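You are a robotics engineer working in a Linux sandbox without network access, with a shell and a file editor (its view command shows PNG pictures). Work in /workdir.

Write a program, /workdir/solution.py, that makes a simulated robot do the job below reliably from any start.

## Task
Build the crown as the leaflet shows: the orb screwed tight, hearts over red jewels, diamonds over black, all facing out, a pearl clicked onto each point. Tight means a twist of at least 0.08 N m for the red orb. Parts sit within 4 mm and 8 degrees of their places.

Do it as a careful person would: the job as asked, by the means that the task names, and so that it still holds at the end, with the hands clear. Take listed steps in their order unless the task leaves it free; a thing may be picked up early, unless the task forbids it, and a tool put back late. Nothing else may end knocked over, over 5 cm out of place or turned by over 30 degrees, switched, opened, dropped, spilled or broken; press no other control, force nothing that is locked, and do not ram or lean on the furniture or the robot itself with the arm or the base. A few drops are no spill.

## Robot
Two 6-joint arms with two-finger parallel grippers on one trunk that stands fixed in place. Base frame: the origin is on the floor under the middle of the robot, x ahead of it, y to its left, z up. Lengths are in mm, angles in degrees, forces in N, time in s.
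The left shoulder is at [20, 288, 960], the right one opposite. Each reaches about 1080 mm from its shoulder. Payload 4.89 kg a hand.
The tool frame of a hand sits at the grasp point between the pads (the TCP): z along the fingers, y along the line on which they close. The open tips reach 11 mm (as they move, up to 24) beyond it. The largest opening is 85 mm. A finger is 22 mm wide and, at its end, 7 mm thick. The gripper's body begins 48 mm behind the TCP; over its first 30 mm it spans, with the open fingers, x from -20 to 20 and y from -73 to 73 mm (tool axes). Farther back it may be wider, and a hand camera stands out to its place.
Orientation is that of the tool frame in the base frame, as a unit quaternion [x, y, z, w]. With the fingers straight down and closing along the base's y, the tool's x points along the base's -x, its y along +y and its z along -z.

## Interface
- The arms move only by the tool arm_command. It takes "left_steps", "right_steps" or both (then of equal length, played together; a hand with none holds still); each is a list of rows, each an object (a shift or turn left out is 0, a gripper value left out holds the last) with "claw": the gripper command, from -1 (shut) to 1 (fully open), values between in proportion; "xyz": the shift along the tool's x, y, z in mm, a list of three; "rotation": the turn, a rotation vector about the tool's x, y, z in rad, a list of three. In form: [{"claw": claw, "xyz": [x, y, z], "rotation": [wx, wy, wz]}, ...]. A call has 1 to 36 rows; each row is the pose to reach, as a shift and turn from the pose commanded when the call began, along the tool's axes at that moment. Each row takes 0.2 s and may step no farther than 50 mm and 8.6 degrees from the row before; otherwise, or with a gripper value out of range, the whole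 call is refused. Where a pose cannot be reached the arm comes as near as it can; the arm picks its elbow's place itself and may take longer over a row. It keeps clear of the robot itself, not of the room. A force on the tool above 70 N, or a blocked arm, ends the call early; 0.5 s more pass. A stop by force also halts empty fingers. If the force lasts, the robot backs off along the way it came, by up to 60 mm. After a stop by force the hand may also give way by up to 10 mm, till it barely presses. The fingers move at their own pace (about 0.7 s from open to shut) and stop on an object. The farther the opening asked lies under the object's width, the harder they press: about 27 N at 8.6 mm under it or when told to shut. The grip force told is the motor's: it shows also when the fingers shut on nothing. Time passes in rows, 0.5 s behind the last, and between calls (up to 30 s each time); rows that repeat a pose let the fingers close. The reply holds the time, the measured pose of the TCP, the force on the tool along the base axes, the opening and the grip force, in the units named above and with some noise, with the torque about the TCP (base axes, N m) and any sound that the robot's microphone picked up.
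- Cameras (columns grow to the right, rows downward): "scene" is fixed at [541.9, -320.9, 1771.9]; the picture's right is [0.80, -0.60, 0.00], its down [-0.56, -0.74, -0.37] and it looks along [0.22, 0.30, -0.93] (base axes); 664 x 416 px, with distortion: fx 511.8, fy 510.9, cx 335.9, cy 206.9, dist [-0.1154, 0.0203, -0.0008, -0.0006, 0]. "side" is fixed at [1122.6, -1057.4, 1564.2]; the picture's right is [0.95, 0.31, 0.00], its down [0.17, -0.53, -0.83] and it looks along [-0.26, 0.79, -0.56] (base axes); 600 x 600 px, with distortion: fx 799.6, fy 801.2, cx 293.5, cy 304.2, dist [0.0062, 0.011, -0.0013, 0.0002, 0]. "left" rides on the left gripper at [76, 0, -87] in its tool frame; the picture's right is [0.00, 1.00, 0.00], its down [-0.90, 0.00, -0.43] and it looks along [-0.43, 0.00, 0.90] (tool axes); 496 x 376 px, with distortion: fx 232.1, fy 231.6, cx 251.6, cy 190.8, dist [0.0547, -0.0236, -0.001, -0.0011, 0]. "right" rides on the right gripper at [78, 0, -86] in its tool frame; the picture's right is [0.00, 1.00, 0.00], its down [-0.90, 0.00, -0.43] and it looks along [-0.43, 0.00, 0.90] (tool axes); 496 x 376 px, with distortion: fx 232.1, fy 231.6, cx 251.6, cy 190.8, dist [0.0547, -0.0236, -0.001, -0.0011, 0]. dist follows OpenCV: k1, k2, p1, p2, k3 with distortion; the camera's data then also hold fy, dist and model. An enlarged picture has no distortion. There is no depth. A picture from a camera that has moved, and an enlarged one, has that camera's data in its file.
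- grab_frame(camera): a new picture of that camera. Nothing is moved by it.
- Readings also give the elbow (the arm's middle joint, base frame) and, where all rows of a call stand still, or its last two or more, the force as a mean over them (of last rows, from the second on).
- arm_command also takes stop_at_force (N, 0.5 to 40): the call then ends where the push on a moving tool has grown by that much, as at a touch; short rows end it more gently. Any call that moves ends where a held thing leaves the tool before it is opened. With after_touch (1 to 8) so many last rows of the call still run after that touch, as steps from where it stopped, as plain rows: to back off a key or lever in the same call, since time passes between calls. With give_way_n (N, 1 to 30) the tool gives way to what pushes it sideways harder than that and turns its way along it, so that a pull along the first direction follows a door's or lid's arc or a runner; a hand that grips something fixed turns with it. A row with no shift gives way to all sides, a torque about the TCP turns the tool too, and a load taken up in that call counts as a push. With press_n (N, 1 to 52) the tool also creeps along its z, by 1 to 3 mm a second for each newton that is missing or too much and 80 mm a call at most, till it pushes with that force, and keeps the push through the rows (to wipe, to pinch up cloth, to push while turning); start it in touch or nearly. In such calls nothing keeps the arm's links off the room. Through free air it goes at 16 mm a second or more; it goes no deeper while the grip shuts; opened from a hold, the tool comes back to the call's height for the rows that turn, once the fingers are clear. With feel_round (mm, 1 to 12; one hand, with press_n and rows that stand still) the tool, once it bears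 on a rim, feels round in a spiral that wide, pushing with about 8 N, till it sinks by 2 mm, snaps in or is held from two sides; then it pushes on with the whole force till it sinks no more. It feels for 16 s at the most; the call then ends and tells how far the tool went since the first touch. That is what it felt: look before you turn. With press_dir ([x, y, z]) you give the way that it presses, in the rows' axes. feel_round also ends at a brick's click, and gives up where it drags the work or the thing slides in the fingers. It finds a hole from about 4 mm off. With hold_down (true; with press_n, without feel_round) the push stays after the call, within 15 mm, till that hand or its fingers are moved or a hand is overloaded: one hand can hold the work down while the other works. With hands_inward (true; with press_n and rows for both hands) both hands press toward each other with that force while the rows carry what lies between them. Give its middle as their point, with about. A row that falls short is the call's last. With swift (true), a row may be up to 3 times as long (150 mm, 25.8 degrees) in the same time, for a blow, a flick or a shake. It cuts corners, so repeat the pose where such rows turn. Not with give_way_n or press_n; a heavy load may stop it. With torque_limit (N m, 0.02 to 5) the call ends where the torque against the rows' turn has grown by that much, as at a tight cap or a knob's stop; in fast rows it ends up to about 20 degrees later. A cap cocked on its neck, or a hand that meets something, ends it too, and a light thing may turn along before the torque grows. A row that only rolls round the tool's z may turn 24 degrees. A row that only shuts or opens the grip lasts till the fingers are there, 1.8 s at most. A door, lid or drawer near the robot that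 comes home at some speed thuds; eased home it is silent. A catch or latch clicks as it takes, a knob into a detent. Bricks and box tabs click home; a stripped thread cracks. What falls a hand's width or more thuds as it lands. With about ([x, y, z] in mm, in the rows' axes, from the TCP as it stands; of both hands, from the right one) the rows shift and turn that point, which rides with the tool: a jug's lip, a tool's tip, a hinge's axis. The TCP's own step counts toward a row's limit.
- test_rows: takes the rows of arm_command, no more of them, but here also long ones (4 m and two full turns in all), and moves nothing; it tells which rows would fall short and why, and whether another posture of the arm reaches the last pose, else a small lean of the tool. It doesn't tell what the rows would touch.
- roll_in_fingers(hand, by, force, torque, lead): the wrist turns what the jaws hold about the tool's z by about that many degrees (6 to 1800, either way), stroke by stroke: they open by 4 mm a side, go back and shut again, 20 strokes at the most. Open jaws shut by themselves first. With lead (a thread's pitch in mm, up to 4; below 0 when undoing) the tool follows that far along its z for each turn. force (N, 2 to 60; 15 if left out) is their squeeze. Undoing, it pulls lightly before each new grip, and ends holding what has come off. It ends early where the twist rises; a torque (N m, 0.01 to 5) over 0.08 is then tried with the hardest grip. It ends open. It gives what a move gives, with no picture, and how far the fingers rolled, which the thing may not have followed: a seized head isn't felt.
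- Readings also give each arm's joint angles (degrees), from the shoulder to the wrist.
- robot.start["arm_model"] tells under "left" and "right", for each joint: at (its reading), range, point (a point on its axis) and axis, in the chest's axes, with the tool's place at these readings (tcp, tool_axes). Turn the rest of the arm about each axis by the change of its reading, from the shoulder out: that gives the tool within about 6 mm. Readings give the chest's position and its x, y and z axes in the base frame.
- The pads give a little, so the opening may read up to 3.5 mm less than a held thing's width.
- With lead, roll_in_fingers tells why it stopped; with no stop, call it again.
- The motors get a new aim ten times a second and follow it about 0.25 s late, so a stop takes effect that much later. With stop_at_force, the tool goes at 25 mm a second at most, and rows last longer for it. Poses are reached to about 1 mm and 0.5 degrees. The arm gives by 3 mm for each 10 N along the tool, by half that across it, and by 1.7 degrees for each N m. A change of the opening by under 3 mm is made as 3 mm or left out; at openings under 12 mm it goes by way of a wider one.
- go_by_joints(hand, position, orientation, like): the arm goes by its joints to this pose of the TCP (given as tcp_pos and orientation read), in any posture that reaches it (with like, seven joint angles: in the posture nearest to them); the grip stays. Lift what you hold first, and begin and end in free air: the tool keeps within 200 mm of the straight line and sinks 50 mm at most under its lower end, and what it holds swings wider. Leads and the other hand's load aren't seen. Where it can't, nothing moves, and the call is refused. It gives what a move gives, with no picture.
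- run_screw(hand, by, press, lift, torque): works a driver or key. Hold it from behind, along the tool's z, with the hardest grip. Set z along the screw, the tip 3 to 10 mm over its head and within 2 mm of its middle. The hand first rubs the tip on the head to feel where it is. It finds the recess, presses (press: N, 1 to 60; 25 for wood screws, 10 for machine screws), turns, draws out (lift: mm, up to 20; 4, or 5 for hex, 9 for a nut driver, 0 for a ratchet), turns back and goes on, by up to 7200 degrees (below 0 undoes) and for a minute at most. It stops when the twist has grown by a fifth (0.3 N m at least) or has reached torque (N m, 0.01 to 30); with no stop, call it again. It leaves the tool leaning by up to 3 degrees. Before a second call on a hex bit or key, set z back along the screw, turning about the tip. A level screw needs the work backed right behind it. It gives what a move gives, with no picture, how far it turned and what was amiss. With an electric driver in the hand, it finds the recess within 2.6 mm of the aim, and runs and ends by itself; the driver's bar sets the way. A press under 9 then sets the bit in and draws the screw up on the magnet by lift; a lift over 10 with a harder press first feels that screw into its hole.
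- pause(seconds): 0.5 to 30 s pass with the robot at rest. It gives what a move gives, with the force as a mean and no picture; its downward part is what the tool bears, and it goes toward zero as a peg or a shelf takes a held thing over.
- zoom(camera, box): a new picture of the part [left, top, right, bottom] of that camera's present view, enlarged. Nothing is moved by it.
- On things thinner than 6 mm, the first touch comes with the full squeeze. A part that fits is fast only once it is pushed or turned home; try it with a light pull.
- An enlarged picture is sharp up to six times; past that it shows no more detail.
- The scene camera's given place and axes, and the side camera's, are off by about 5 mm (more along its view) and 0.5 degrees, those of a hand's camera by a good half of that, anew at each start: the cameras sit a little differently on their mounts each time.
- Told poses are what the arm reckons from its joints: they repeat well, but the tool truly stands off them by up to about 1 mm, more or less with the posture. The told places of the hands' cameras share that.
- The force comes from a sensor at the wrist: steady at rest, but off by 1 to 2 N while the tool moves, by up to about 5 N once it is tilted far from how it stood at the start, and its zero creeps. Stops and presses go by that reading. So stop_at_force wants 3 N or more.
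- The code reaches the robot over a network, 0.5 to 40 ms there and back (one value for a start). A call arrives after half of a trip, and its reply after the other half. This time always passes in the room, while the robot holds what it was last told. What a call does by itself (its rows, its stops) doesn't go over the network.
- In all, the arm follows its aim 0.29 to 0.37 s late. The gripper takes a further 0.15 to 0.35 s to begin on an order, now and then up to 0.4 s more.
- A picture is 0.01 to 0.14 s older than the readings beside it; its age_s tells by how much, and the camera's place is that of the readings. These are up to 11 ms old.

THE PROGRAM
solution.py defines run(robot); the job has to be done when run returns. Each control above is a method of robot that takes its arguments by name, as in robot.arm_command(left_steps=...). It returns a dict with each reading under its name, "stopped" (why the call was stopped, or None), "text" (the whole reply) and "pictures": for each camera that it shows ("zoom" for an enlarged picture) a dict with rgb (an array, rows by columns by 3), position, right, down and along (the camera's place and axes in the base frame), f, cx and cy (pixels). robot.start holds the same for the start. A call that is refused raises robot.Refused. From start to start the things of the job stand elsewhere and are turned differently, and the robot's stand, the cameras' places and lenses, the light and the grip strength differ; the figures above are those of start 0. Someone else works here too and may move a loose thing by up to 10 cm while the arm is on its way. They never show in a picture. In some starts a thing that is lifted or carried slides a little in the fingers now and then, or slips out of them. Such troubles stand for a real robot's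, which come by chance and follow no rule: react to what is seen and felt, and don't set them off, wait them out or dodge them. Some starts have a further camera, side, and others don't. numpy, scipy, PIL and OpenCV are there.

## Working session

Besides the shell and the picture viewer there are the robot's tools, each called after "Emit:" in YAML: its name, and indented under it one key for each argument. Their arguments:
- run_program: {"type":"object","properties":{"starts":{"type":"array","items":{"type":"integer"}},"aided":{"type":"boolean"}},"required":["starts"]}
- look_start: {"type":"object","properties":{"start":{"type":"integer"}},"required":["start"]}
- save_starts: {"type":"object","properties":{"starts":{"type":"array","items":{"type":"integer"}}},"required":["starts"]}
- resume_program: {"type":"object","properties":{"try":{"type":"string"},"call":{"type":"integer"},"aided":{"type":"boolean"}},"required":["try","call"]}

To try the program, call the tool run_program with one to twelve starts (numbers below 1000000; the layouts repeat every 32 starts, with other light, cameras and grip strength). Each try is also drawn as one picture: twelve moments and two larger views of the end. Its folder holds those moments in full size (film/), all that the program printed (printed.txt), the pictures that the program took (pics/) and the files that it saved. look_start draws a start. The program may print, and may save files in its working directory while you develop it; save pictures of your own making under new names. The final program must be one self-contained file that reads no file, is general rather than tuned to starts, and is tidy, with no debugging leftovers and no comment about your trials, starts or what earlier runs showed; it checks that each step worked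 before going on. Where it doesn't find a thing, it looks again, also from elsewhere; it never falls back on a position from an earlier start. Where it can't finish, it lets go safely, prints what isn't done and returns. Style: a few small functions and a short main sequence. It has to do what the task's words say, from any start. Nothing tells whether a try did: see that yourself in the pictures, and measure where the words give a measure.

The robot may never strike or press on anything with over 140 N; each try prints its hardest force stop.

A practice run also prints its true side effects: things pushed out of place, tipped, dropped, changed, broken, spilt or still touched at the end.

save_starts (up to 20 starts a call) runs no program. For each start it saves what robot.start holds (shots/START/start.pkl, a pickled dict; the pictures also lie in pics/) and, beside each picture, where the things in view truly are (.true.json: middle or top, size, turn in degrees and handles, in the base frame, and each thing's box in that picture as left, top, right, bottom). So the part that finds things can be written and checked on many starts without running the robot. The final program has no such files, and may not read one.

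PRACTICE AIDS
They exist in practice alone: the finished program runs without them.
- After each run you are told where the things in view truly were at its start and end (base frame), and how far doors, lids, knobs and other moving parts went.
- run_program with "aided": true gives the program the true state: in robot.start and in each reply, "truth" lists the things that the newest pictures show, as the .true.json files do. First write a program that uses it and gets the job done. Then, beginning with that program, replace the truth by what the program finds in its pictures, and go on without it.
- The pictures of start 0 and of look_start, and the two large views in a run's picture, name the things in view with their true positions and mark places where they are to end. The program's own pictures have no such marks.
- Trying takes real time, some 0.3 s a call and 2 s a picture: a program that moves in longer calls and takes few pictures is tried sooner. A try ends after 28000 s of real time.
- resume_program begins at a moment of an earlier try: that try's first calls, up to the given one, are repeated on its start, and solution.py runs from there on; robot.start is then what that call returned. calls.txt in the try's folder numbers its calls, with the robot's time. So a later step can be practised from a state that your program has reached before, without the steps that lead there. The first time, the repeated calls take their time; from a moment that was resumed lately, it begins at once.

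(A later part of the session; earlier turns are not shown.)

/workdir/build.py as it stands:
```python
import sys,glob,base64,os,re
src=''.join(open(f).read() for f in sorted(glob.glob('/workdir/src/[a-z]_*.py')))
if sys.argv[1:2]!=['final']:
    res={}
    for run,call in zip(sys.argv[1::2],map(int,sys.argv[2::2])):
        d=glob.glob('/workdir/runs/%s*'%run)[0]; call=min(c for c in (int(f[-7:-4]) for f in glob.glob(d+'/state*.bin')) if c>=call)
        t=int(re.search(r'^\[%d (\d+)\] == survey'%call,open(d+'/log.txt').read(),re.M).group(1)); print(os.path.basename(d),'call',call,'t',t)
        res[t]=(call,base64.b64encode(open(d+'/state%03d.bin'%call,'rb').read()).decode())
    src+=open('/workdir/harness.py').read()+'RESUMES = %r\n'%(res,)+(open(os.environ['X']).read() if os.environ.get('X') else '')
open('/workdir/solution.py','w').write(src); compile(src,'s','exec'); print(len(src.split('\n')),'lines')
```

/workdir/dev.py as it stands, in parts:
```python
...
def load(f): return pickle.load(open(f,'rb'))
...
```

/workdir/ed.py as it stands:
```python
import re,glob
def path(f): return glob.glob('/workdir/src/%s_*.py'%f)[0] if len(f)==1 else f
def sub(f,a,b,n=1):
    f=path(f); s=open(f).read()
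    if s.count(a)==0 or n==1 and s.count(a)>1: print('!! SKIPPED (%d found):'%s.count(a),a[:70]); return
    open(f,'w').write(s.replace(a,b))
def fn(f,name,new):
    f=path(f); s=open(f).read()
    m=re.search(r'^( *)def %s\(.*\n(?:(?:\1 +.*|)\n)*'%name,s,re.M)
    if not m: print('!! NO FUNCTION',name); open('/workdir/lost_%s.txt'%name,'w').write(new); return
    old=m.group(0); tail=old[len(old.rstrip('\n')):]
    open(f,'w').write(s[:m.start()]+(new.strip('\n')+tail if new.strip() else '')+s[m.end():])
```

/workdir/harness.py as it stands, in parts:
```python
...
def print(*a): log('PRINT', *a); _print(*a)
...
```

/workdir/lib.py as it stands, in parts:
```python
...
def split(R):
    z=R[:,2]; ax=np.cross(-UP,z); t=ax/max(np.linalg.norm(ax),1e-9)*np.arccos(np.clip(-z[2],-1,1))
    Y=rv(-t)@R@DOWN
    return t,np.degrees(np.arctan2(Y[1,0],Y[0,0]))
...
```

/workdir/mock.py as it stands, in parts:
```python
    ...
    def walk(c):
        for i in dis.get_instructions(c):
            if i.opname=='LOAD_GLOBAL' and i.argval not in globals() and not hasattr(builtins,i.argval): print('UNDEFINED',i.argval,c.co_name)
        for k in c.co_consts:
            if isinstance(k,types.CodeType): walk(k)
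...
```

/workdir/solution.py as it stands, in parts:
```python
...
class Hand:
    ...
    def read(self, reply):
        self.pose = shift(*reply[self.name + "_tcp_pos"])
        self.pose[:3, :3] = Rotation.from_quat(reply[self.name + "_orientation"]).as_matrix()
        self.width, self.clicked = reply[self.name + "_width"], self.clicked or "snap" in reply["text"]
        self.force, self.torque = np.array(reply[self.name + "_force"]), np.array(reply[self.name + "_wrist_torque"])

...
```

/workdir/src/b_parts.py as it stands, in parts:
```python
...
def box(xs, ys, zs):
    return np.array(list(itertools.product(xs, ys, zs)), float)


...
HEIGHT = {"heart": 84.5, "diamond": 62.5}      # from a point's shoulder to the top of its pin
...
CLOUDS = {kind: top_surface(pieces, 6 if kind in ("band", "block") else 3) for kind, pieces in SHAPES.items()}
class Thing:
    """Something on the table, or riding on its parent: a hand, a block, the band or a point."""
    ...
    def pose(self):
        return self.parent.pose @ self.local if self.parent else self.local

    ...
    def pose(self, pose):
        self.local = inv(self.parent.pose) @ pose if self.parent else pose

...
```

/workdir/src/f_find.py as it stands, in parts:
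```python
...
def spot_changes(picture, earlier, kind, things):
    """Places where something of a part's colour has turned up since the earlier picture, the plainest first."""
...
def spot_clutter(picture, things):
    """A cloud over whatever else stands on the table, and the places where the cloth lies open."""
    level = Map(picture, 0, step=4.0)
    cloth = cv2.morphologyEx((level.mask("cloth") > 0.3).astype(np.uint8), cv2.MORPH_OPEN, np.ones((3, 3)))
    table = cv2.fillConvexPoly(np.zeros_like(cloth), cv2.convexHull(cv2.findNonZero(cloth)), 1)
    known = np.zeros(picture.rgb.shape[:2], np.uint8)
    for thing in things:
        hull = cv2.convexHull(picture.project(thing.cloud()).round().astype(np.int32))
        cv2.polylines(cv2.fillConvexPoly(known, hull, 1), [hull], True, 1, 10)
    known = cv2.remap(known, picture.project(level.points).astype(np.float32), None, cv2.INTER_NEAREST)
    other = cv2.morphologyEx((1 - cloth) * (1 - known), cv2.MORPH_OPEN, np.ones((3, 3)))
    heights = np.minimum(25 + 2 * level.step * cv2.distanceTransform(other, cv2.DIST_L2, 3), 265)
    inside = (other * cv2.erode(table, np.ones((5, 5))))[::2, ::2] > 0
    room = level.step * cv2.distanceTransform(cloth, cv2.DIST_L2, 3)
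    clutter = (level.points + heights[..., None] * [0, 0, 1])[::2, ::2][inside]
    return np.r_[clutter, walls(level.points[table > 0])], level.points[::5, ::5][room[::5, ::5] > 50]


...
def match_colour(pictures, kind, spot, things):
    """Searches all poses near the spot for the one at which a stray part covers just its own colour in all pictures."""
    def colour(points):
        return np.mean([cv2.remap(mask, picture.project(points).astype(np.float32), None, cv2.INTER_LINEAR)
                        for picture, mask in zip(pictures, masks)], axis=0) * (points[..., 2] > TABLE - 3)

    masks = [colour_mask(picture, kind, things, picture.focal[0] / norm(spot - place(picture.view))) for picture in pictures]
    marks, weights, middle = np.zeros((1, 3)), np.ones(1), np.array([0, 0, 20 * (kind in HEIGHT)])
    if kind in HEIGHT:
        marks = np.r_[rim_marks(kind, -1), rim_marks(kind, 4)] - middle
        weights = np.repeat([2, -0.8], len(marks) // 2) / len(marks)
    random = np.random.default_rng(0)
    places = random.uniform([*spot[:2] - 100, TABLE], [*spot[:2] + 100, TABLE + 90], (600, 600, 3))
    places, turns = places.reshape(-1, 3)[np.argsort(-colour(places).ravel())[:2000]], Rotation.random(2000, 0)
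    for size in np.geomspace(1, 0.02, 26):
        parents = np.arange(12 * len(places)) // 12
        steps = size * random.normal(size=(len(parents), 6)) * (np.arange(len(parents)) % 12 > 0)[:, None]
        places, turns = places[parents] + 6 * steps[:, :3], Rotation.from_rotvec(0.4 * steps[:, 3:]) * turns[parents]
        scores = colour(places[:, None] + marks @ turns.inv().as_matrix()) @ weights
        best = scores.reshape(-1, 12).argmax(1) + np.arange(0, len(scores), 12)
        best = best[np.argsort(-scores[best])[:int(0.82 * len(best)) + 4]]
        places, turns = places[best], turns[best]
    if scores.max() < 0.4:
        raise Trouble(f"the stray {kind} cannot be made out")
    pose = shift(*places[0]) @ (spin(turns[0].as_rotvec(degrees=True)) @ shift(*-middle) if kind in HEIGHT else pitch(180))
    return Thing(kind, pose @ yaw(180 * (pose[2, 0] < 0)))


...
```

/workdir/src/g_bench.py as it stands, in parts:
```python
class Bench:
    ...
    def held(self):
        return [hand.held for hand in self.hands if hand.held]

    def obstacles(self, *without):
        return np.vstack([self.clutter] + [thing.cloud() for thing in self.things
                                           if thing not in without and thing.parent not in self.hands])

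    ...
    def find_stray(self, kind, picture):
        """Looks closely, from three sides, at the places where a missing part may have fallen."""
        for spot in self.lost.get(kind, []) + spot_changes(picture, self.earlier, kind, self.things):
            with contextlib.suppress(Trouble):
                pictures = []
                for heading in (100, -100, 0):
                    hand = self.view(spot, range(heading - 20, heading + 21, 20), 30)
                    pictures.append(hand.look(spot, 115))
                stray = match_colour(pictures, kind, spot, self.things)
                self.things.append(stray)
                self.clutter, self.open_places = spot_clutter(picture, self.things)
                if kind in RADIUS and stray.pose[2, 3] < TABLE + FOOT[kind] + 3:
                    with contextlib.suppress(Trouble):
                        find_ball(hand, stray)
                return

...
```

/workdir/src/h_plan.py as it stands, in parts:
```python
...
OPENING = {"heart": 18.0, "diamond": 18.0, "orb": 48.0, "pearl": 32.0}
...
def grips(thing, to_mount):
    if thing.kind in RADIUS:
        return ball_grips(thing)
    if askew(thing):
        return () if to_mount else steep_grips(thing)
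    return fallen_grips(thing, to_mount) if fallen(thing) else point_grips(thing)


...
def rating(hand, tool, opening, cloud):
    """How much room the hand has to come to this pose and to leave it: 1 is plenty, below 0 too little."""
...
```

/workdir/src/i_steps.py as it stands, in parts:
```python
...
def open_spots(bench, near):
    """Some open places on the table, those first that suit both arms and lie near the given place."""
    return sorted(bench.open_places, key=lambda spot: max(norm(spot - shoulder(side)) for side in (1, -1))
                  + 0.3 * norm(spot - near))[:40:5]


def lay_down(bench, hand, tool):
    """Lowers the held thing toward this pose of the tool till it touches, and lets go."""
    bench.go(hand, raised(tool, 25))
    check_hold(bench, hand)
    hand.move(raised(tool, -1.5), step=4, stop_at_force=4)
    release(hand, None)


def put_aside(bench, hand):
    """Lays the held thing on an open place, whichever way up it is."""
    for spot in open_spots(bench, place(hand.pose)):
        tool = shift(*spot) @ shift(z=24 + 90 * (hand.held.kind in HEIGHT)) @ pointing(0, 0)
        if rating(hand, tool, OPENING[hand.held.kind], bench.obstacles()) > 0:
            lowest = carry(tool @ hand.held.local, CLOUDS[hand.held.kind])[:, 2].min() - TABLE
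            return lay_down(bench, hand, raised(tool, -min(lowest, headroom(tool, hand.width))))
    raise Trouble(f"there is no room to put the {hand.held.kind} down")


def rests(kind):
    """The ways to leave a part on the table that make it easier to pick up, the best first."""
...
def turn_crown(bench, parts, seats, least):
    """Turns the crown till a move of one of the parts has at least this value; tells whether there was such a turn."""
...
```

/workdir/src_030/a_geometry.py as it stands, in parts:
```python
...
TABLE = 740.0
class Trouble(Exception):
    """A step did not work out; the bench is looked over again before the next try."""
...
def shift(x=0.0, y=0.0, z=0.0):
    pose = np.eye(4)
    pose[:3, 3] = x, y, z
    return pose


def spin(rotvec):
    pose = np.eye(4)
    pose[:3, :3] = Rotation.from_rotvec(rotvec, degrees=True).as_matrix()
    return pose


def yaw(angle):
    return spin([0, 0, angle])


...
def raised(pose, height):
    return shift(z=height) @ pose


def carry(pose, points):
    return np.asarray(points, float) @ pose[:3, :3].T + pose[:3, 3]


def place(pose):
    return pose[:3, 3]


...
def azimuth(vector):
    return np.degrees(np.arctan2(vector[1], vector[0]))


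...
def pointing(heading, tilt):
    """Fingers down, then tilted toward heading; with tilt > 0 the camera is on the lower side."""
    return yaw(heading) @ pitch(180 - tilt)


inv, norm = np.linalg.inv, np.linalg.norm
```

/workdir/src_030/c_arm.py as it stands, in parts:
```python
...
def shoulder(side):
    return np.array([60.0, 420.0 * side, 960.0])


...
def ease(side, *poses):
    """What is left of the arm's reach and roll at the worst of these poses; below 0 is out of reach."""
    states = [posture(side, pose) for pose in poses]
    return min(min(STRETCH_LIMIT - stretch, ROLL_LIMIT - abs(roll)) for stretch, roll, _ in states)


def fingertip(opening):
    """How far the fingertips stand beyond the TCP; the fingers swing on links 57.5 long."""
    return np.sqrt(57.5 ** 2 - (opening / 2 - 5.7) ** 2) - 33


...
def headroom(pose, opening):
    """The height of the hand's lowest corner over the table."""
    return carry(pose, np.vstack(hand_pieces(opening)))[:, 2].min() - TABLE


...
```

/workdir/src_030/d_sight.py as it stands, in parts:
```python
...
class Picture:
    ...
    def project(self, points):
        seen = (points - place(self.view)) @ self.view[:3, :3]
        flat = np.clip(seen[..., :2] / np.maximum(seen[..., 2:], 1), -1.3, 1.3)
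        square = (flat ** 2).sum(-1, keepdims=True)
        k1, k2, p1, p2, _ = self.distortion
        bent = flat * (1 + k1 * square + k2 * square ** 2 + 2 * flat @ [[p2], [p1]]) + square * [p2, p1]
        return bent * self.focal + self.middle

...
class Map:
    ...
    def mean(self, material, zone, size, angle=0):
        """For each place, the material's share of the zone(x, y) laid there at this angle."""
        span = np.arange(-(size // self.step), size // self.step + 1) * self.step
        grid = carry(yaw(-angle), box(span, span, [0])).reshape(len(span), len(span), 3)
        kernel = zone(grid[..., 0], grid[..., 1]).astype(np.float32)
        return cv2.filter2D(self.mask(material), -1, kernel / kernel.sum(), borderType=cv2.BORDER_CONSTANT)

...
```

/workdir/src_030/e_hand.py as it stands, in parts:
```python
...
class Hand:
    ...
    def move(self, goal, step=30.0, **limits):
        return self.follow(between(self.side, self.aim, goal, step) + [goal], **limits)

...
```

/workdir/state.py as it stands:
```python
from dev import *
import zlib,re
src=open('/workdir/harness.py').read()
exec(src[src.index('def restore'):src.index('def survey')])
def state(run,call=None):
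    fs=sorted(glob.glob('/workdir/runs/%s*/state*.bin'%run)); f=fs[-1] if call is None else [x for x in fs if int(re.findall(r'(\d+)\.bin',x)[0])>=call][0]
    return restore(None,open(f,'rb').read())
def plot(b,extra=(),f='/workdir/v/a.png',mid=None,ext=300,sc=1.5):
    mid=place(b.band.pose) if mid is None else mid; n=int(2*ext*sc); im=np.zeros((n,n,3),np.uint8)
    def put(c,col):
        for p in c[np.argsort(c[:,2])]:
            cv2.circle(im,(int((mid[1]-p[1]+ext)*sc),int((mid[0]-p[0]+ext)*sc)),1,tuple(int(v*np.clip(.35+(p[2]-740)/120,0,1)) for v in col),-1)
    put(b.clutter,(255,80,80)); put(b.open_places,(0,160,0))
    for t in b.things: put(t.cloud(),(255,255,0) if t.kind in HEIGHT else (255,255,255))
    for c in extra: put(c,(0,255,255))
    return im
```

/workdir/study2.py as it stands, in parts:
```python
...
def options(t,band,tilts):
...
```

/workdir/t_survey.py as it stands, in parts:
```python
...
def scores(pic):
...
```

```bash
cd /workdir && export OMP_NUM_THREADS=1 && cat > e14.py <<'E'
from ed import *
sub('f','if scores.max() < 0.4:','if scores.max() < (0.48 if kind in HEIGHT else 0.4):')
sub('g','''        for spot in self.lost.get(kind, []) + spot_changes(picture, self.earlier, kind, self.things):
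''','''        spots = spot_changes(picture, self.earlier, kind, self.things)
        for spot in spots[:1] + self.lost.get(kind, []) + spots[1:]:
''')
sub('f','''    room = level.step * cv2.distanceTransform(cloth, cv2.DIST_L2, 3)
''','''    room = level.step * np.minimum(cv2.distanceTransform(cloth, cv2.DIST_L2, 3), cv2.distanceTransform(table, cv2.DIST_L2, 3) / 3)
''')
fn('i','put_aside','''
def put_aside(bench, hand):
    """Lays the held thing on an open place, whichever way up it is; a point aslant, so that it does not stay on edge."""
    is_point = hand.held.kind in HEIGHT
    for spot in open_spots(bench, place(hand.pose)):
        tool = shift(*spot) @ shift(z=24 + 90 * is_point) @ pointing(0, 0) @ spin([25 * is_point * hand.side, 0, 0])
        if rating(hand, tool, OPENING[hand.held.kind], bench.obstacles()) > 0:
            lowest = carry(tool @ hand.held.local, CLOUDS[hand.held.kind])[:, 2].min() - TABLE
            return lay_down(bench, hand, raised(tool, -min(lowest, headroom(tool, hand.width + 7))))
    raise Trouble(f"there is no room to put the {hand.held.kind} down")
''')
E
python3 e14.py; python3 build.py; cat dev.py | head -30; cat > t_d.py <<'E'
from state import *
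b=state('031_start208',939)
pt=[t for t in b.things if t.kind in HEIGHT and not t.parent][0]; print(place(pt.pose),azimuth(pt.pose[:3,2]),place(b.band.pose))
cloud, middle = b.obstacles(pt), carry(pt.pose, [2, 0, 15])
others, body = cKDTree(cloud), pt.cloud()[::3]
slide = max((45 * yaw(heading)[:3, 0] for heading in range(0, 360, 15)),key=lambda slide: sum(np.minimum(others.query(body + part * slide)[0], 25).mean() for part in (0.2, 0.5, 1)))
print(slide)
for tilt in (0,20,-20,35,-35,45,-45):
    best=[]
    for hand,h in itertools.product(b.hands,range(0,360,15)):
        tool = shift(*middle) @ pointing(h, tilt) @ shift(z=-fingertip(0))
        best.append((round(rating(hand,raised(tool,4),0,cloud),2),round(ease(hand.side,tool)),hand.name,h,round(headroom(tool,0),1)))
    print(tilt,sorted(best)[-3:])
cv2.imwrite('v/a.png',plot(b,ext=450,sc=.8)[...,::-1])
E
python3 t_d.py
```

```text
1763 lines
import sys,time,pickle,glob,os
exec(''.join(open(f).read() for f in sorted(glob.glob('/workdir/src/[a-z]_*.py'))))
from mont import mont
np.set_printoptions(linewidth=200,suppress=True,precision=2)
def load(f): return pickle.load(open(f,'rb'))
def draw(pic,pose,model,scale=1,gain=1.4,col=(0,255,255),im=None):
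    if im is None: im=cv2.resize(np.clip(pic.rgb*gain,0,255).astype(np.uint8),None,fx=scale,fy=scale,interpolation=cv2.INTER_CUBIC)
    pts,_,_=outline(pic,pose,[m[0] for m in model])
    for u,v in (pic.project(carry(pose,pts))+.5)*scale-.5:
        cv2.circle(im,(int(round(u)),int(round(v))),0,col,-1)
    return im
def scan(pic,pose,a,b,w=(0,0,0),n=600,least=.12):
    a,b,w=[np.array(v,float) for v in(a,b,w)]
    t=np.linspace(0,1,n); pts=a+t[None,:,None]*(b-a)+np.linspace(-1,1,9)[:,None,None]*w
    s=pic.sample(pic.project(carry(pose,pts))).mean(0); g=norm(gaussian_filter1d(s,3,axis=0,order=1),axis=1)
    k=np.argmax(abs(b-a))
    return [(round(float(pts[4,i,k]),2),round(float(g[i]/g.max()),1)) for i in range(1,n-1) if g[i]>g[i-1] and g[i]>=g[i+1] and g[i]>least*g.max()]
def flatview(pic,pose,ax,ay,xr,yr,res=.1,gain=1.4,grid=5,off=(0,0,0)):
    xs=np.arange(*xr,res); ys=np.arange(yr[1],yr[0],-res)
    pts=np.array(off,float)+xs[None,:,None]*np.eye(3)[ax]+ys[:,None,None]*np.eye(3)[ay]
    im=np.clip(pic.sample(pic.project(carry(pose,pts)))*gain,0,255).astype(np.uint8); ov=im.copy()
    for g in range(-200,200,grid):
        x=int(round((g-xr[0])/res)); y=int(round((yr[1]-g)/res))
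        cv2.line(ov,(x,0),(x,9999),(0,255,255)); cv2.line(ov,(0,y),(9999,y),(0,255,255))
        cv2.putText(im,str(g),(x+2,11),0,.35,(255,255,255)); cv2.putText(im,str(g),(1,y-2),0,.35,(255,255,255))
    return cv2.addWeighted(im,.8,ov,.2,0)
[1020.03  -88.63  744.78] 113.97101032109912 [843.79 -92.46 739.92]
[38.97 22.5   0.  ]
0 [(np.float64(-8.57), -98, 'right', 315, np.float64(7.1)), (np.float64(-8.57), -98, 'right', 330, np.float64(7.1)), (np.float64(-8.57), -98, 'right', 345, np.float64(7.1))]
20 [(np.float64(-1.55), -16, 'right', 0, np.float64(3.3)), (np.float64(-1.16), -12, 'right', 30, np.float64(3.3)), (np.float64(-1.1), -11, 'right', 15, np.float64(3.3))]
-20 [(np.float64(-1.55), -16, 'right', 180, np.float64(3.3)), (np.float64(-1.16), -12, 'right', 210, np.float64(3.3)), (np.float64(-1.1), -11, 'right', 195, np.float64(3.3))]
35 [(np.float64(-1.69), 37, 'right', 15, np.float64(0.8)), (np.float64(-1.3), -15, 'right', 330, np.float64(0.8)), (np.float64(-0.32), 8, 'right', 60, np.float64(0.8))]
-35 [(np.float64(-0.87), -9, 'right', 195, np.float64(0.8)), (np.float64(-0.32), 8, 'right', 240, np.float64(0.8)), (np.float64(-0.09), 0, 'right', 180, np.float64(0.8))]
45 [(np.float64(-0.63), -7, 'right', 75, np.float64(-0.7)), (np.float64(-0.48), -5, 'right', 330, np.float64(-0.7)), (np.float64(-0.18), -2, 'left', 330, np.float64(-0.7))]
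-45 [(np.float64(-0.48), -5, 'right', 150, np.float64(-0.7)), (np.float64(-0.38), -4, 'left', 150, np.float64(-0.7)), (np.float64(-0.18), -1, 'right', 180, np.float64(-0.7))]
```

View /workdir/v/a.png

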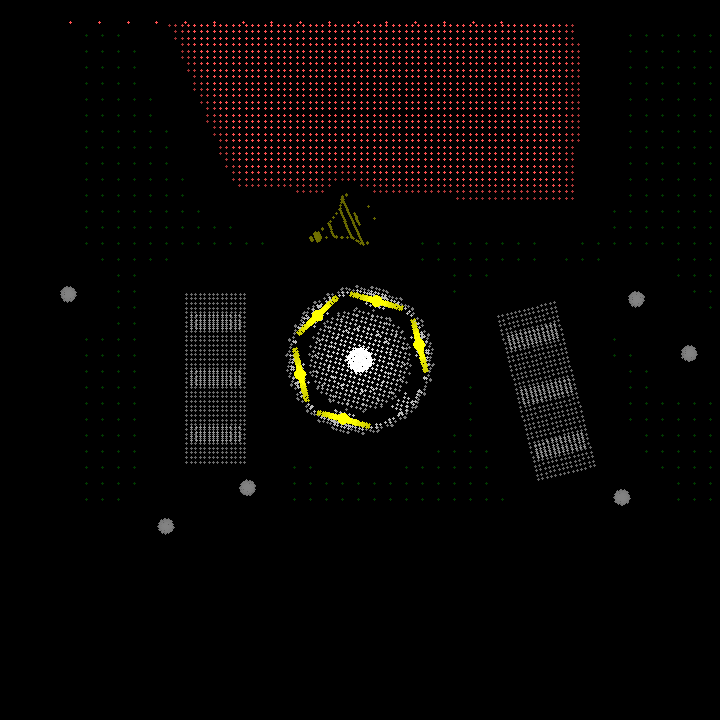

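```bash
cd /workdir && python3 build.py final && cat > unused.py <<'E'
import ast,collections,re
src=open('solution.py').read(); t=ast.parse(src)
loads=collections.Counter(n.id for n in ast.walk(t) if isinstance(n,ast.Name) and isinstance(n.ctx,ast.Load))
attrs=collections.Counter(n.attr for n in ast.walk(t) if isinstance(n,ast.Attribute) and isinstance(n.ctx,ast.Load))
for n in ast.walk(t):
    if isinstance(n,(ast.FunctionDef,ast.ClassDef)) and not loads[n.name] and not attrs[n.name]: print('unused def',n.name)
    if isinstance(n,ast.Name) and isinstance(n.ctx,ast.Store) and not loads[n.id] and n.id!='_': print('unused name',n.id,n.lineno)
    if isinstance(n,ast.Attribute) and isinstance(n.ctx,ast.Store) and not attrs[n.attr]: print('unused attr',n.attr)
    if isinstance(n,(ast.Import,ast.ImportFrom)):
        for a in n.names:
            if not loads[a.asname or a.name]: print('unused import',a.name)
    if isinstance(n,ast.FunctionDef):
        l={m.id for m in ast.walk(n) if isinstance(m,ast.Name) and isinstance(m.ctx,ast.Load)}
        for a in n.args.args:
            if a.arg not in l and a.arg!='self': print('unused arg',n.name,a.arg)
        for m in ast.walk(n):
            if isinstance(m,ast.Name) and isinstance(m.ctx,ast.Store) and m.id not in l and m.id!='_': print('unused local',n.name,m.id)
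for k in re.findall(r'^    "([a-z ]+)": \(\(',src,re.M):
    print(k,src.count('"%s"'%k),end='; ')
print('\nlong lines',[(i+1,len(l)) for i,l in enumerate(src.split('\n')) if len(l)>128])
print('longest',sorted([(n.end_lineno-n.lineno,n.name) for n in ast.walk(t) if isinstance(n,ast.FunctionDef)])[-8:])
E
python3 unused.py
```

```text
1620 lines
unused def run
unused def __init__
unused def __init__
unused def __init__
unused def __init__
unused def __init__
cloth 4; gold 19; wood 3; red 5; glossy red 2; white 3; pale 2; pad 2; 
long lines [(688, 130), (781, 132), (814, 134), (865, 131), (1081, 129), (1249, 130), (1352, 134), (1564, 129)]
longest [(18, 'settle'), (19, 'spot_things'), (20, 'likely_slides'), (20, 'outline'), (25, 'find_ball'), (25, 'match_colour'), (26, 'screw_orb'), (26, 'take')]
```

```bash
cd /workdir && for n in 688 781 814 865 1081 1249 1352 1564; do sed -n ${n}p solution.py; done
```

```text
    room = level.step * np.minimum(cv2.distanceTransform(cloth, cv2.DIST_L2, 3), cv2.distanceTransform(table, cv2.DIST_L2, 3) / 3)
    """A picture tells distance poorly, so a point that seems to lie about on the table is moved along the line of sight onto it."""
    half = np.vstack([np.linspace((0, a + out, b), (0, c + out, d), 3, endpoint=False) for (a, b), (c, d) in zip(levels, levels[1:])])
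    bare = np.r_[ring[abs(ring[:, 0]) > 0.6] * 6.6 + [0, 0, top - 1], box([0], np.r_[wing + steps, -steps - wing], [wing_top / 2])]
                options.append((min(ease(hand.side, tool), 100) - extra - 0.02 * norm(target - shoulder(hand.side)), hand, tool))
            if not any(rating(hand, tool, OPENING["pearl"], cloud) > 0.2 for _, tool in ball_grips(ball) for hand in bench.hands):
            [shift(z=RADIUS[kind]) @ yaw(turn) @ pitch(LYING[kind]) @ yaw(roll) for turn in (150, 180, 210) for roll in (0, -15, 15)]]
        if (move is None or choosy and move.value < -0.35) and turn_crown(bench, ready, seats, move.value + 0.3 if move else -9):
```

```bash
cd /workdir && cat > e15.py <<'E'
from ed import *
sub('f','''    room = level.step * np.minimum(cv2.distanceTransform(cloth, cv2.DIST_L2, 3), cv2.distanceTransform(table, cv2.DIST_L2, 3) / 3)
''','''    room, inland = [level.step * cv2.distanceTransform(mask, cv2.DIST_L2, 3)[::5, ::5] for mask in (cloth, table)]
''')
sub('f','level.points[::5, ::5][room[::5, ::5] > 50]','level.points[::5, ::5][(room > 50) & (inland > 150)]')
sub('f','"""A picture tells distance poorly, so a point that seems to lie about on the table is moved along the line of sight onto it."""','"""A picture tells distance poorly, so a point that seems to lie on the table is slid along the line of sight onto it."""')
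sub('f','''    half = np.vstack([np.linspace((0, a + out, b), (0, c + out, d), 3, endpoint=False) for (a, b), (c, d) in zip(levels, levels[1:])])
''','''    corners = [(0, width + out, height) for width, height in levels]
    half = np.vstack([np.linspace(a, b, 3, endpoint=False) for a, b in zip(corners, corners[1:])])
''')
sub('f','''* 6.6 + [0, 0, top - 1], box([0], np.r_[wing + steps''','''* 6.6 + [0, 0, top - 1],
                 box([0], np.r_[wing + steps''')
sub('g','''                options.append((min(ease(hand.side, tool), 100) - extra - 0.02 * norm(target - shoulder(hand.side)), hand, tool))
''','''                value = min(ease(hand.side, tool), 100) - extra - 0.02 * norm(target - shoulder(hand.side))
                options.append((value, hand, tool))
''')
sub('h','''> 0.2 for _, tool in ball_grips(ball) for hand in bench.hands):''','''> 0.2
                       for _, tool in ball_grips(ball) for hand in bench.hands):''')
sub('i','''@ yaw(roll) for turn in (150, 180, 210) for roll in (0, -15, 15)]]''','''@ yaw(roll)
             for turn in (150, 180, 210) for roll in (0, -15, 15)]]''')
sub('i','''        if (move is None or choosy and move.value < -0.35) and turn_crown(bench, ready, seats, move.value + 0.3 if move else -9):
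''','''        poor = move is None or choosy and move.value < -0.35
        if poor and turn_crown(bench, ready, seats, move.value + 0.3 if move else -9):
''')
E
python3 e15.py; export OMP_NUM_THREADS=1; cat > t_o.py <<'E'
from state import *
import collections
for d in sorted(glob.glob('runs/03[01]*')):
    b=state(d[5:],20); f=sorted(glob.glob(d+'/scene*.pkl'))[2]; p=Picture(load(f)[0]); c,o=spot_clutter(p,b.things); b.open_places=o
    print(d[5:],len(o),[s[:2].astype(int).tolist() for s in open_spots(b,place(b.band.pose))[:4]],place(b.band.pose)[:2].round())
E
python3 t_o.py; python3 build.py final; python3 unused.py | tail -2
```

```text
030_start161 227 [[890, -170], [930, -150], [790, -370], [770, -430]] [796. -53.]
030_start162 332 [[890, 70], [910, 90], [950, 50], [950, 70]] [808. -77.]
030_start164 162 [[810, 70], [990, 10], [1010, 10], [990, 90]] [858. -75.]
030_start167 279 [[930, -10], [950, -30], [950, -70], [830, 210]] [783. -73.]
030_start171 191 [[630, -110], [750, 90], [750, -230], [910, -190]] [779. -96.]
030_start172 284 [[890, 10], [770, -190], [770, -210], [770, -230]] [764.  82.]
030_start173 156 [[910, -230], [950, -250], [950, -270], [1050, 170]] [864.  13.]
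030_start176 185 [[770, -210], [1010, -10], [950, -210], [990, -190]] [848. -94.]
030_start177 348 [[790, -110], [810, -130], [830, -150], [950, 130]] [902. -22.]
030_start180 274 [[970, -90], [990, -90], [970, -150], [1050, -10]] [838. -50.]
030_start181 303 [[770, -210], [950, 110], [990, 50], [990, 90]] [808.  64.]
030_start190 301 [[770, 90], [950, 150], [970, 150], [890, -250]] [882.   6.]
031_start193 59 [[930, 10], [950, -110], [950, -170], [790, -410]] [795. -52.]
031_start194 341 [[870, 50], [930, 10], [950, -10], [950, 30]] [808. -77.]
031_start199 251 [[930, -10], [930, -110], [930, -130], [850, 210]] [783. -73.]
031_start203 180 [[630, -110], [790, 70], [710, 190], [910, -190]] [778. -94.]
031_start205 51 [[970, -70], [910, -230], [910, -250], [970, -210]] [865.  14.]
031_start208 188 [[770, -230], [990, 10], [990, 90], [970, -190]] [848. -95.]
031_start213 302 [[770, -210], [950, 130], [770, 330], [970, 150]] [810.  65.]
031_start222 289 [[770, 110], [950, 150], [990, -130], [990, -150]] [882.   6.]
1626 lines
long lines []
longest [(18, 'settle'), (19, 'spot_things'), (20, 'outline'), (21, 'likely_slides'), (25, 'find_ball'), (25, 'match_colour'), (26, 'screw_orb'), (26, 'take')]
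```

```bash
cd /workdir && export OMP_NUM_THREADS=1; sed -i 's/(inland > 150)/(inland > 80)/' src/f_find.py; python3 t_o.py
```

```text
030_start161 299 [[690, 50], [710, -190], [950, -110], [950, -150]] [796. -53.]
030_start162 437 [[710, 70], [910, 50], [930, 50], [930, 70]] [808. -77.]
030_start164 244 [[750, 30], [770, 70], [950, 50], [970, 70]] [858. -75.]
030_start167 366 [[690, -190], [950, 10], [950, -50], [790, 230]] [783. -73.]
030_start171 307 [[390, 10], [450, -10], [470, 10], [470, 30]] [779. -96.]
030_start172 430 [[690, -170], [690, -210], [750, -190], [770, -190]] [764.  82.]
030_start173 280 [[710, 50], [730, 70], [710, 110], [690, 230]] [864.  13.]
030_start176 336 [[690, -10], [730, -10], [690, -210], [730, -210]] [848. -94.]
030_start177 455 [[690, 110], [690, -170], [750, -150], [810, -130]] [902. -22.]
030_start180 405 [[750, 250], [970, -90], [750, 290], [990, -90]] [838. -50.]
030_start181 430 [[690, 150], [710, -190], [690, -230], [730, -230]] [808.  64.]
030_start190 395 [[690, -50], [710, -70], [710, 90], [730, -90]] [882.   6.]
031_start193 158 [[690, 50], [710, -190], [910, -170], [950, -150]] [795. -52.]
031_start194 431 [[690, 70], [910, 30], [910, 50], [950, -10]] [808. -77.]
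031_start199 369 [[670, -190], [930, -30], [690, 290], [910, -150]] [783. -73.]
031_start203 304 [[410, 10], [410, 30], [490, -10], [490, -30]] [778. -94.]
031_start205 149 [[710, 70], [690, 270], [690, 310], [690, 330]] [865.  14.]
031_start208 370 [[690, -30], [710, -50], [690, 170], [710, -230]] [848. -95.]
031_start213 405 [[690, 150], [690, -210], [750, -210], [710, -250]] [810.  65.]
031_start222 376 [[690, -50], [710, -70], [710, 90], [730, 110]] [882.   6.]
```

```bash
cd /workdir && export OMP_NUM_THREADS=1; cat > t_o2.py <<'E'
from state import *
ims=[]
for d in ('031_start203','031_start222','030_start164','030_start167'):
    b=state(d,20); f=sorted(glob.glob('runs/'+d+'/scene*.pkl'))[2]; p=Picture(load(f)[0]); c,o=spot_clutter(p,b.things); b.open_places=o
    im=np.clip(p.rgb*1.2,0,255).astype(np.uint8)
    for u in p.project(o): cv2.circle(im,tuple(u.round().astype(int)),1,(255,255,255),-1)
    for u in p.project(np.array(open_spots(b,place(b.band.pose)))): cv2.circle(im,tuple(u.round().astype(int)),3,(255,0,0),-1)
    ims.append(im)
cv2.imwrite('v/a.png',np.vstack([np.hstack(ims[:2]),np.hstack(ims[2:])])[...,::-1])
E
python3 t_o2.py
```

```text
(no output)
```

View /workdir/v/a.png

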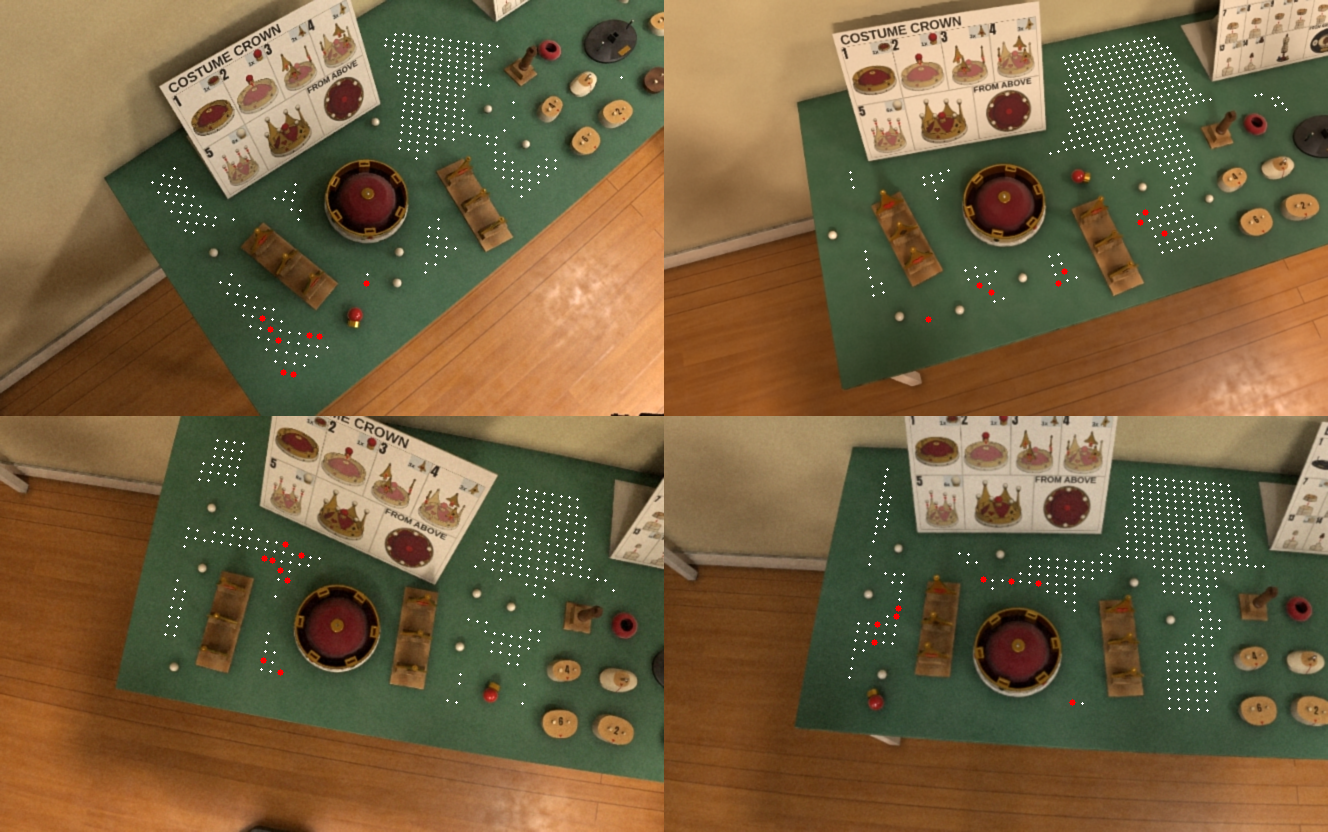

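```bash
cd /workdir && export OMP_NUM_THREADS=1; cat > t_o3.py <<'E'
from state import *
b=state('031_start222',578); print([(t.kind,place(t.pose).round()) for t in b.things if t.kind=='heart'],[place(h.pose) for h in b.hands]); print(open_spots(b,np.array([946,5,850]))); print(b.open_places[:,0].min(), b.scene_error)
E
python3 t_o3.py; sed -n '574,580p' runs/031_start222/calls.txt | cut -c1-200
```

```text
[('heart', array([808.,  19., 787.])), ('heart', array([933.,  64., 787.])), ('heart', array([589.,  10., 762.]))] [array([649.7,   9.8, 867.5]), array([ 379. , -499.1, 1101.3])]
[array([650.,  10., 740.]), array([650.,  50., 740.]), array([650., -70., 740.]), array([650., -90., 740.]), array([670., -90., 740.]), array([750., -50., 740.]), array([750.,  70., 740.]), array([750., -90., 740.])]
650.0 [-3.5  -7.31 -0.  ]
574 1589.8 s arm_command
575 1592.2 s arm_command
576 1595.2 s arm_command
577 1596.4 s arm_command
578 1598.3 s arm_command
579 1603.2 s arm_command
580 1604.6 s arm_command
```

```bash
cd /workdir && export OMP_NUM_THREADS=1; cat > e16.py <<'E'
from ed import *
fn('i','put_aside','''
def put_aside(bench, hand):
    """Lays the held thing on an open place, whichever way up it is; a point aslant, so that it does not stay on edge."""
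    tool = pointing(0, 0) @ spin([25 * hand.side * (hand.held.kind in HEIGHT), 0, 0])
    load = carry(tool @ hand.held.local, CLOUDS[hand.held.kind])
    tool = shift(*-load.mean(0)[:2], max(-load[:, 2].min(), -TABLE - headroom(tool, hand.width + 7))) @ tool
    for spot in open_spots(bench, place(hand.pose)):
        if rating(hand, shift(*spot) @ raised(tool, 6), OPENING[hand.held.kind], bench.obstacles()) > 0:
            return lay_down(bench, hand, shift(*spot) @ tool)
    raise Trouble(f"there is no room to put the {hand.held.kind} down")
''')
sub('f','(inland > 80)','(inland > 70)')
E
python3 e16.py; cat > t_p.py <<'E'
from state import *
def lay_down(bench,hand,tool): print('   lay',hand.name,hand.held.kind,place(tool).round(),'headroom %.1f'%headroom(tool,hand.width+7),'low %.1f'%(carry(tool@hand.held.local,CLOUDS[hand.held.kind])[:,2].min()-TABLE))
for d in sorted(glob.glob('runs/030*')):
    b=state(d[5:],20); f=sorted(glob.glob(d+'/scene*.pkl'))[2]; p=Picture(load(f)[0]); b.clutter,b.open_places=spot_clutter(p,b.things); print(d)
    for hand in b.hands:
      for kind,w in (('pearl',17),('heart',5),('diamond',5)):
        t=Thing(kind,shift(800,0,751)); g=next(iter(grips(t,True)))[1]; t.parent=hand; t.local=inv(g)@shift(800,0,751); hand.held=t; hand.width=w
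        try: put_aside(b,hand)
        except Trouble as e: print('   ',hand.name,e)
        hand.held=None
E
python3 t_p.py | awk '/runs/{n++} n<=2 || /no room/ || /runs/'
```

```text
runs/030_start161Traceback (most recent call last):
  File "/workdir/t_p.py", line 8, in <module>
    try: put_aside(b,hand)
         ~~~~~~~~~^^^^^^^^
  File "<string>", line 1346, in put_aside
  File "<string>", line 1333, in lay_down
  File "<string>", line 968, in go
  File "<string>", line 588, in travel
  File "<string>", line 548, in follow
AttributeError: 'NoneType' object has no attribute 'arm_command'
```

```bash
cd /workdir && export OMP_NUM_THREADS=1; sed -i 's/^for d in sorted/import dev; dev.lay_down=lay_down\nfor d in sorted/' t_p.py; python3 t_p.py | awk '/runs/{n++} n<=2 || /no room/ || /runs/'
```

```text
runs/030_start161
   lay left pearl [691.  50. 771.] headroom 6.6 low 0.0Traceback (most recent call last):
  File "/workdir/t_p.py", line 8, in <module>
    t=Thing(kind,shift(800,0,751)); g=next(iter(grips(t,True)))[1]; t.parent=hand; t.local=inv(g)@shift(800,0,751); hand.held=t; hand.width=w
                                      ~~~~^^^^^^^^^^^^^^^^^^^^^
StopIteration
```

```bash
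cd /workdir && export OMP_NUM_THREADS=1; sed -i 's/g=next(iter(grips(t,True)))\[1\]/g=next(iter((ball_grips if kind=="pearl" else point_grips)(t)))[1]/' t_p.py; python3 t_p.py | awk '/runs/{n++} n<=2 || /no room/ || /runs/'
```

```text
runs/030_start161
   lay left pearl [691.  50. 771.] headroom 6.6 low 0.0
   lay left heart [699.  54. 807.] headroom 38.7 low 0.0
   lay left diamond [705.  53. 796.] headroom 27.7 low 0.0
   lay right pearl [691.  50. 771.] headroom 6.6 low 0.0
   lay right heart [699.  46. 807.] headroom 38.7 low 0.0
   lay right diamond [705.  47. 796.] headroom 27.7 low 0.0
runs/030_start162
   lay left pearl [691.  90. 771.] headroom 6.6 low 0.0
   lay left heart [699.  94. 807.] headroom 38.7 low 0.0
   lay left diamond [705.  93. 796.] headroom 27.7 low 0.0
   lay right pearl [691.  90. 771.] headroom 6.6 low 0.0
   lay right heart [699.  86. 807.] headroom 38.7 low 0.0
   lay right diamond [705.  87. 796.] headroom 27.7 low 0.0
runs/030_start164
runs/030_start167
runs/030_start171
runs/030_start172
runs/030_start173
runs/030_start176
runs/030_start177
runs/030_start180
runs/030_start181
runs/030_start190
```

```bash
cd /workdir && python3 build.py final && python3 unused.py | tail -2 && rm -rf src_032 && cp -r src src_032 && cp solution.py solution_032.py
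```

```text
1626 lines
long lines []
longest [(18, 'settle'), (19, 'spot_things'), (20, 'outline'), (21, 'likely_slides'), (25, 'find_ball'), (25, 'match_colour'), (26, 'screw_orb'), (26, 'take')]
```

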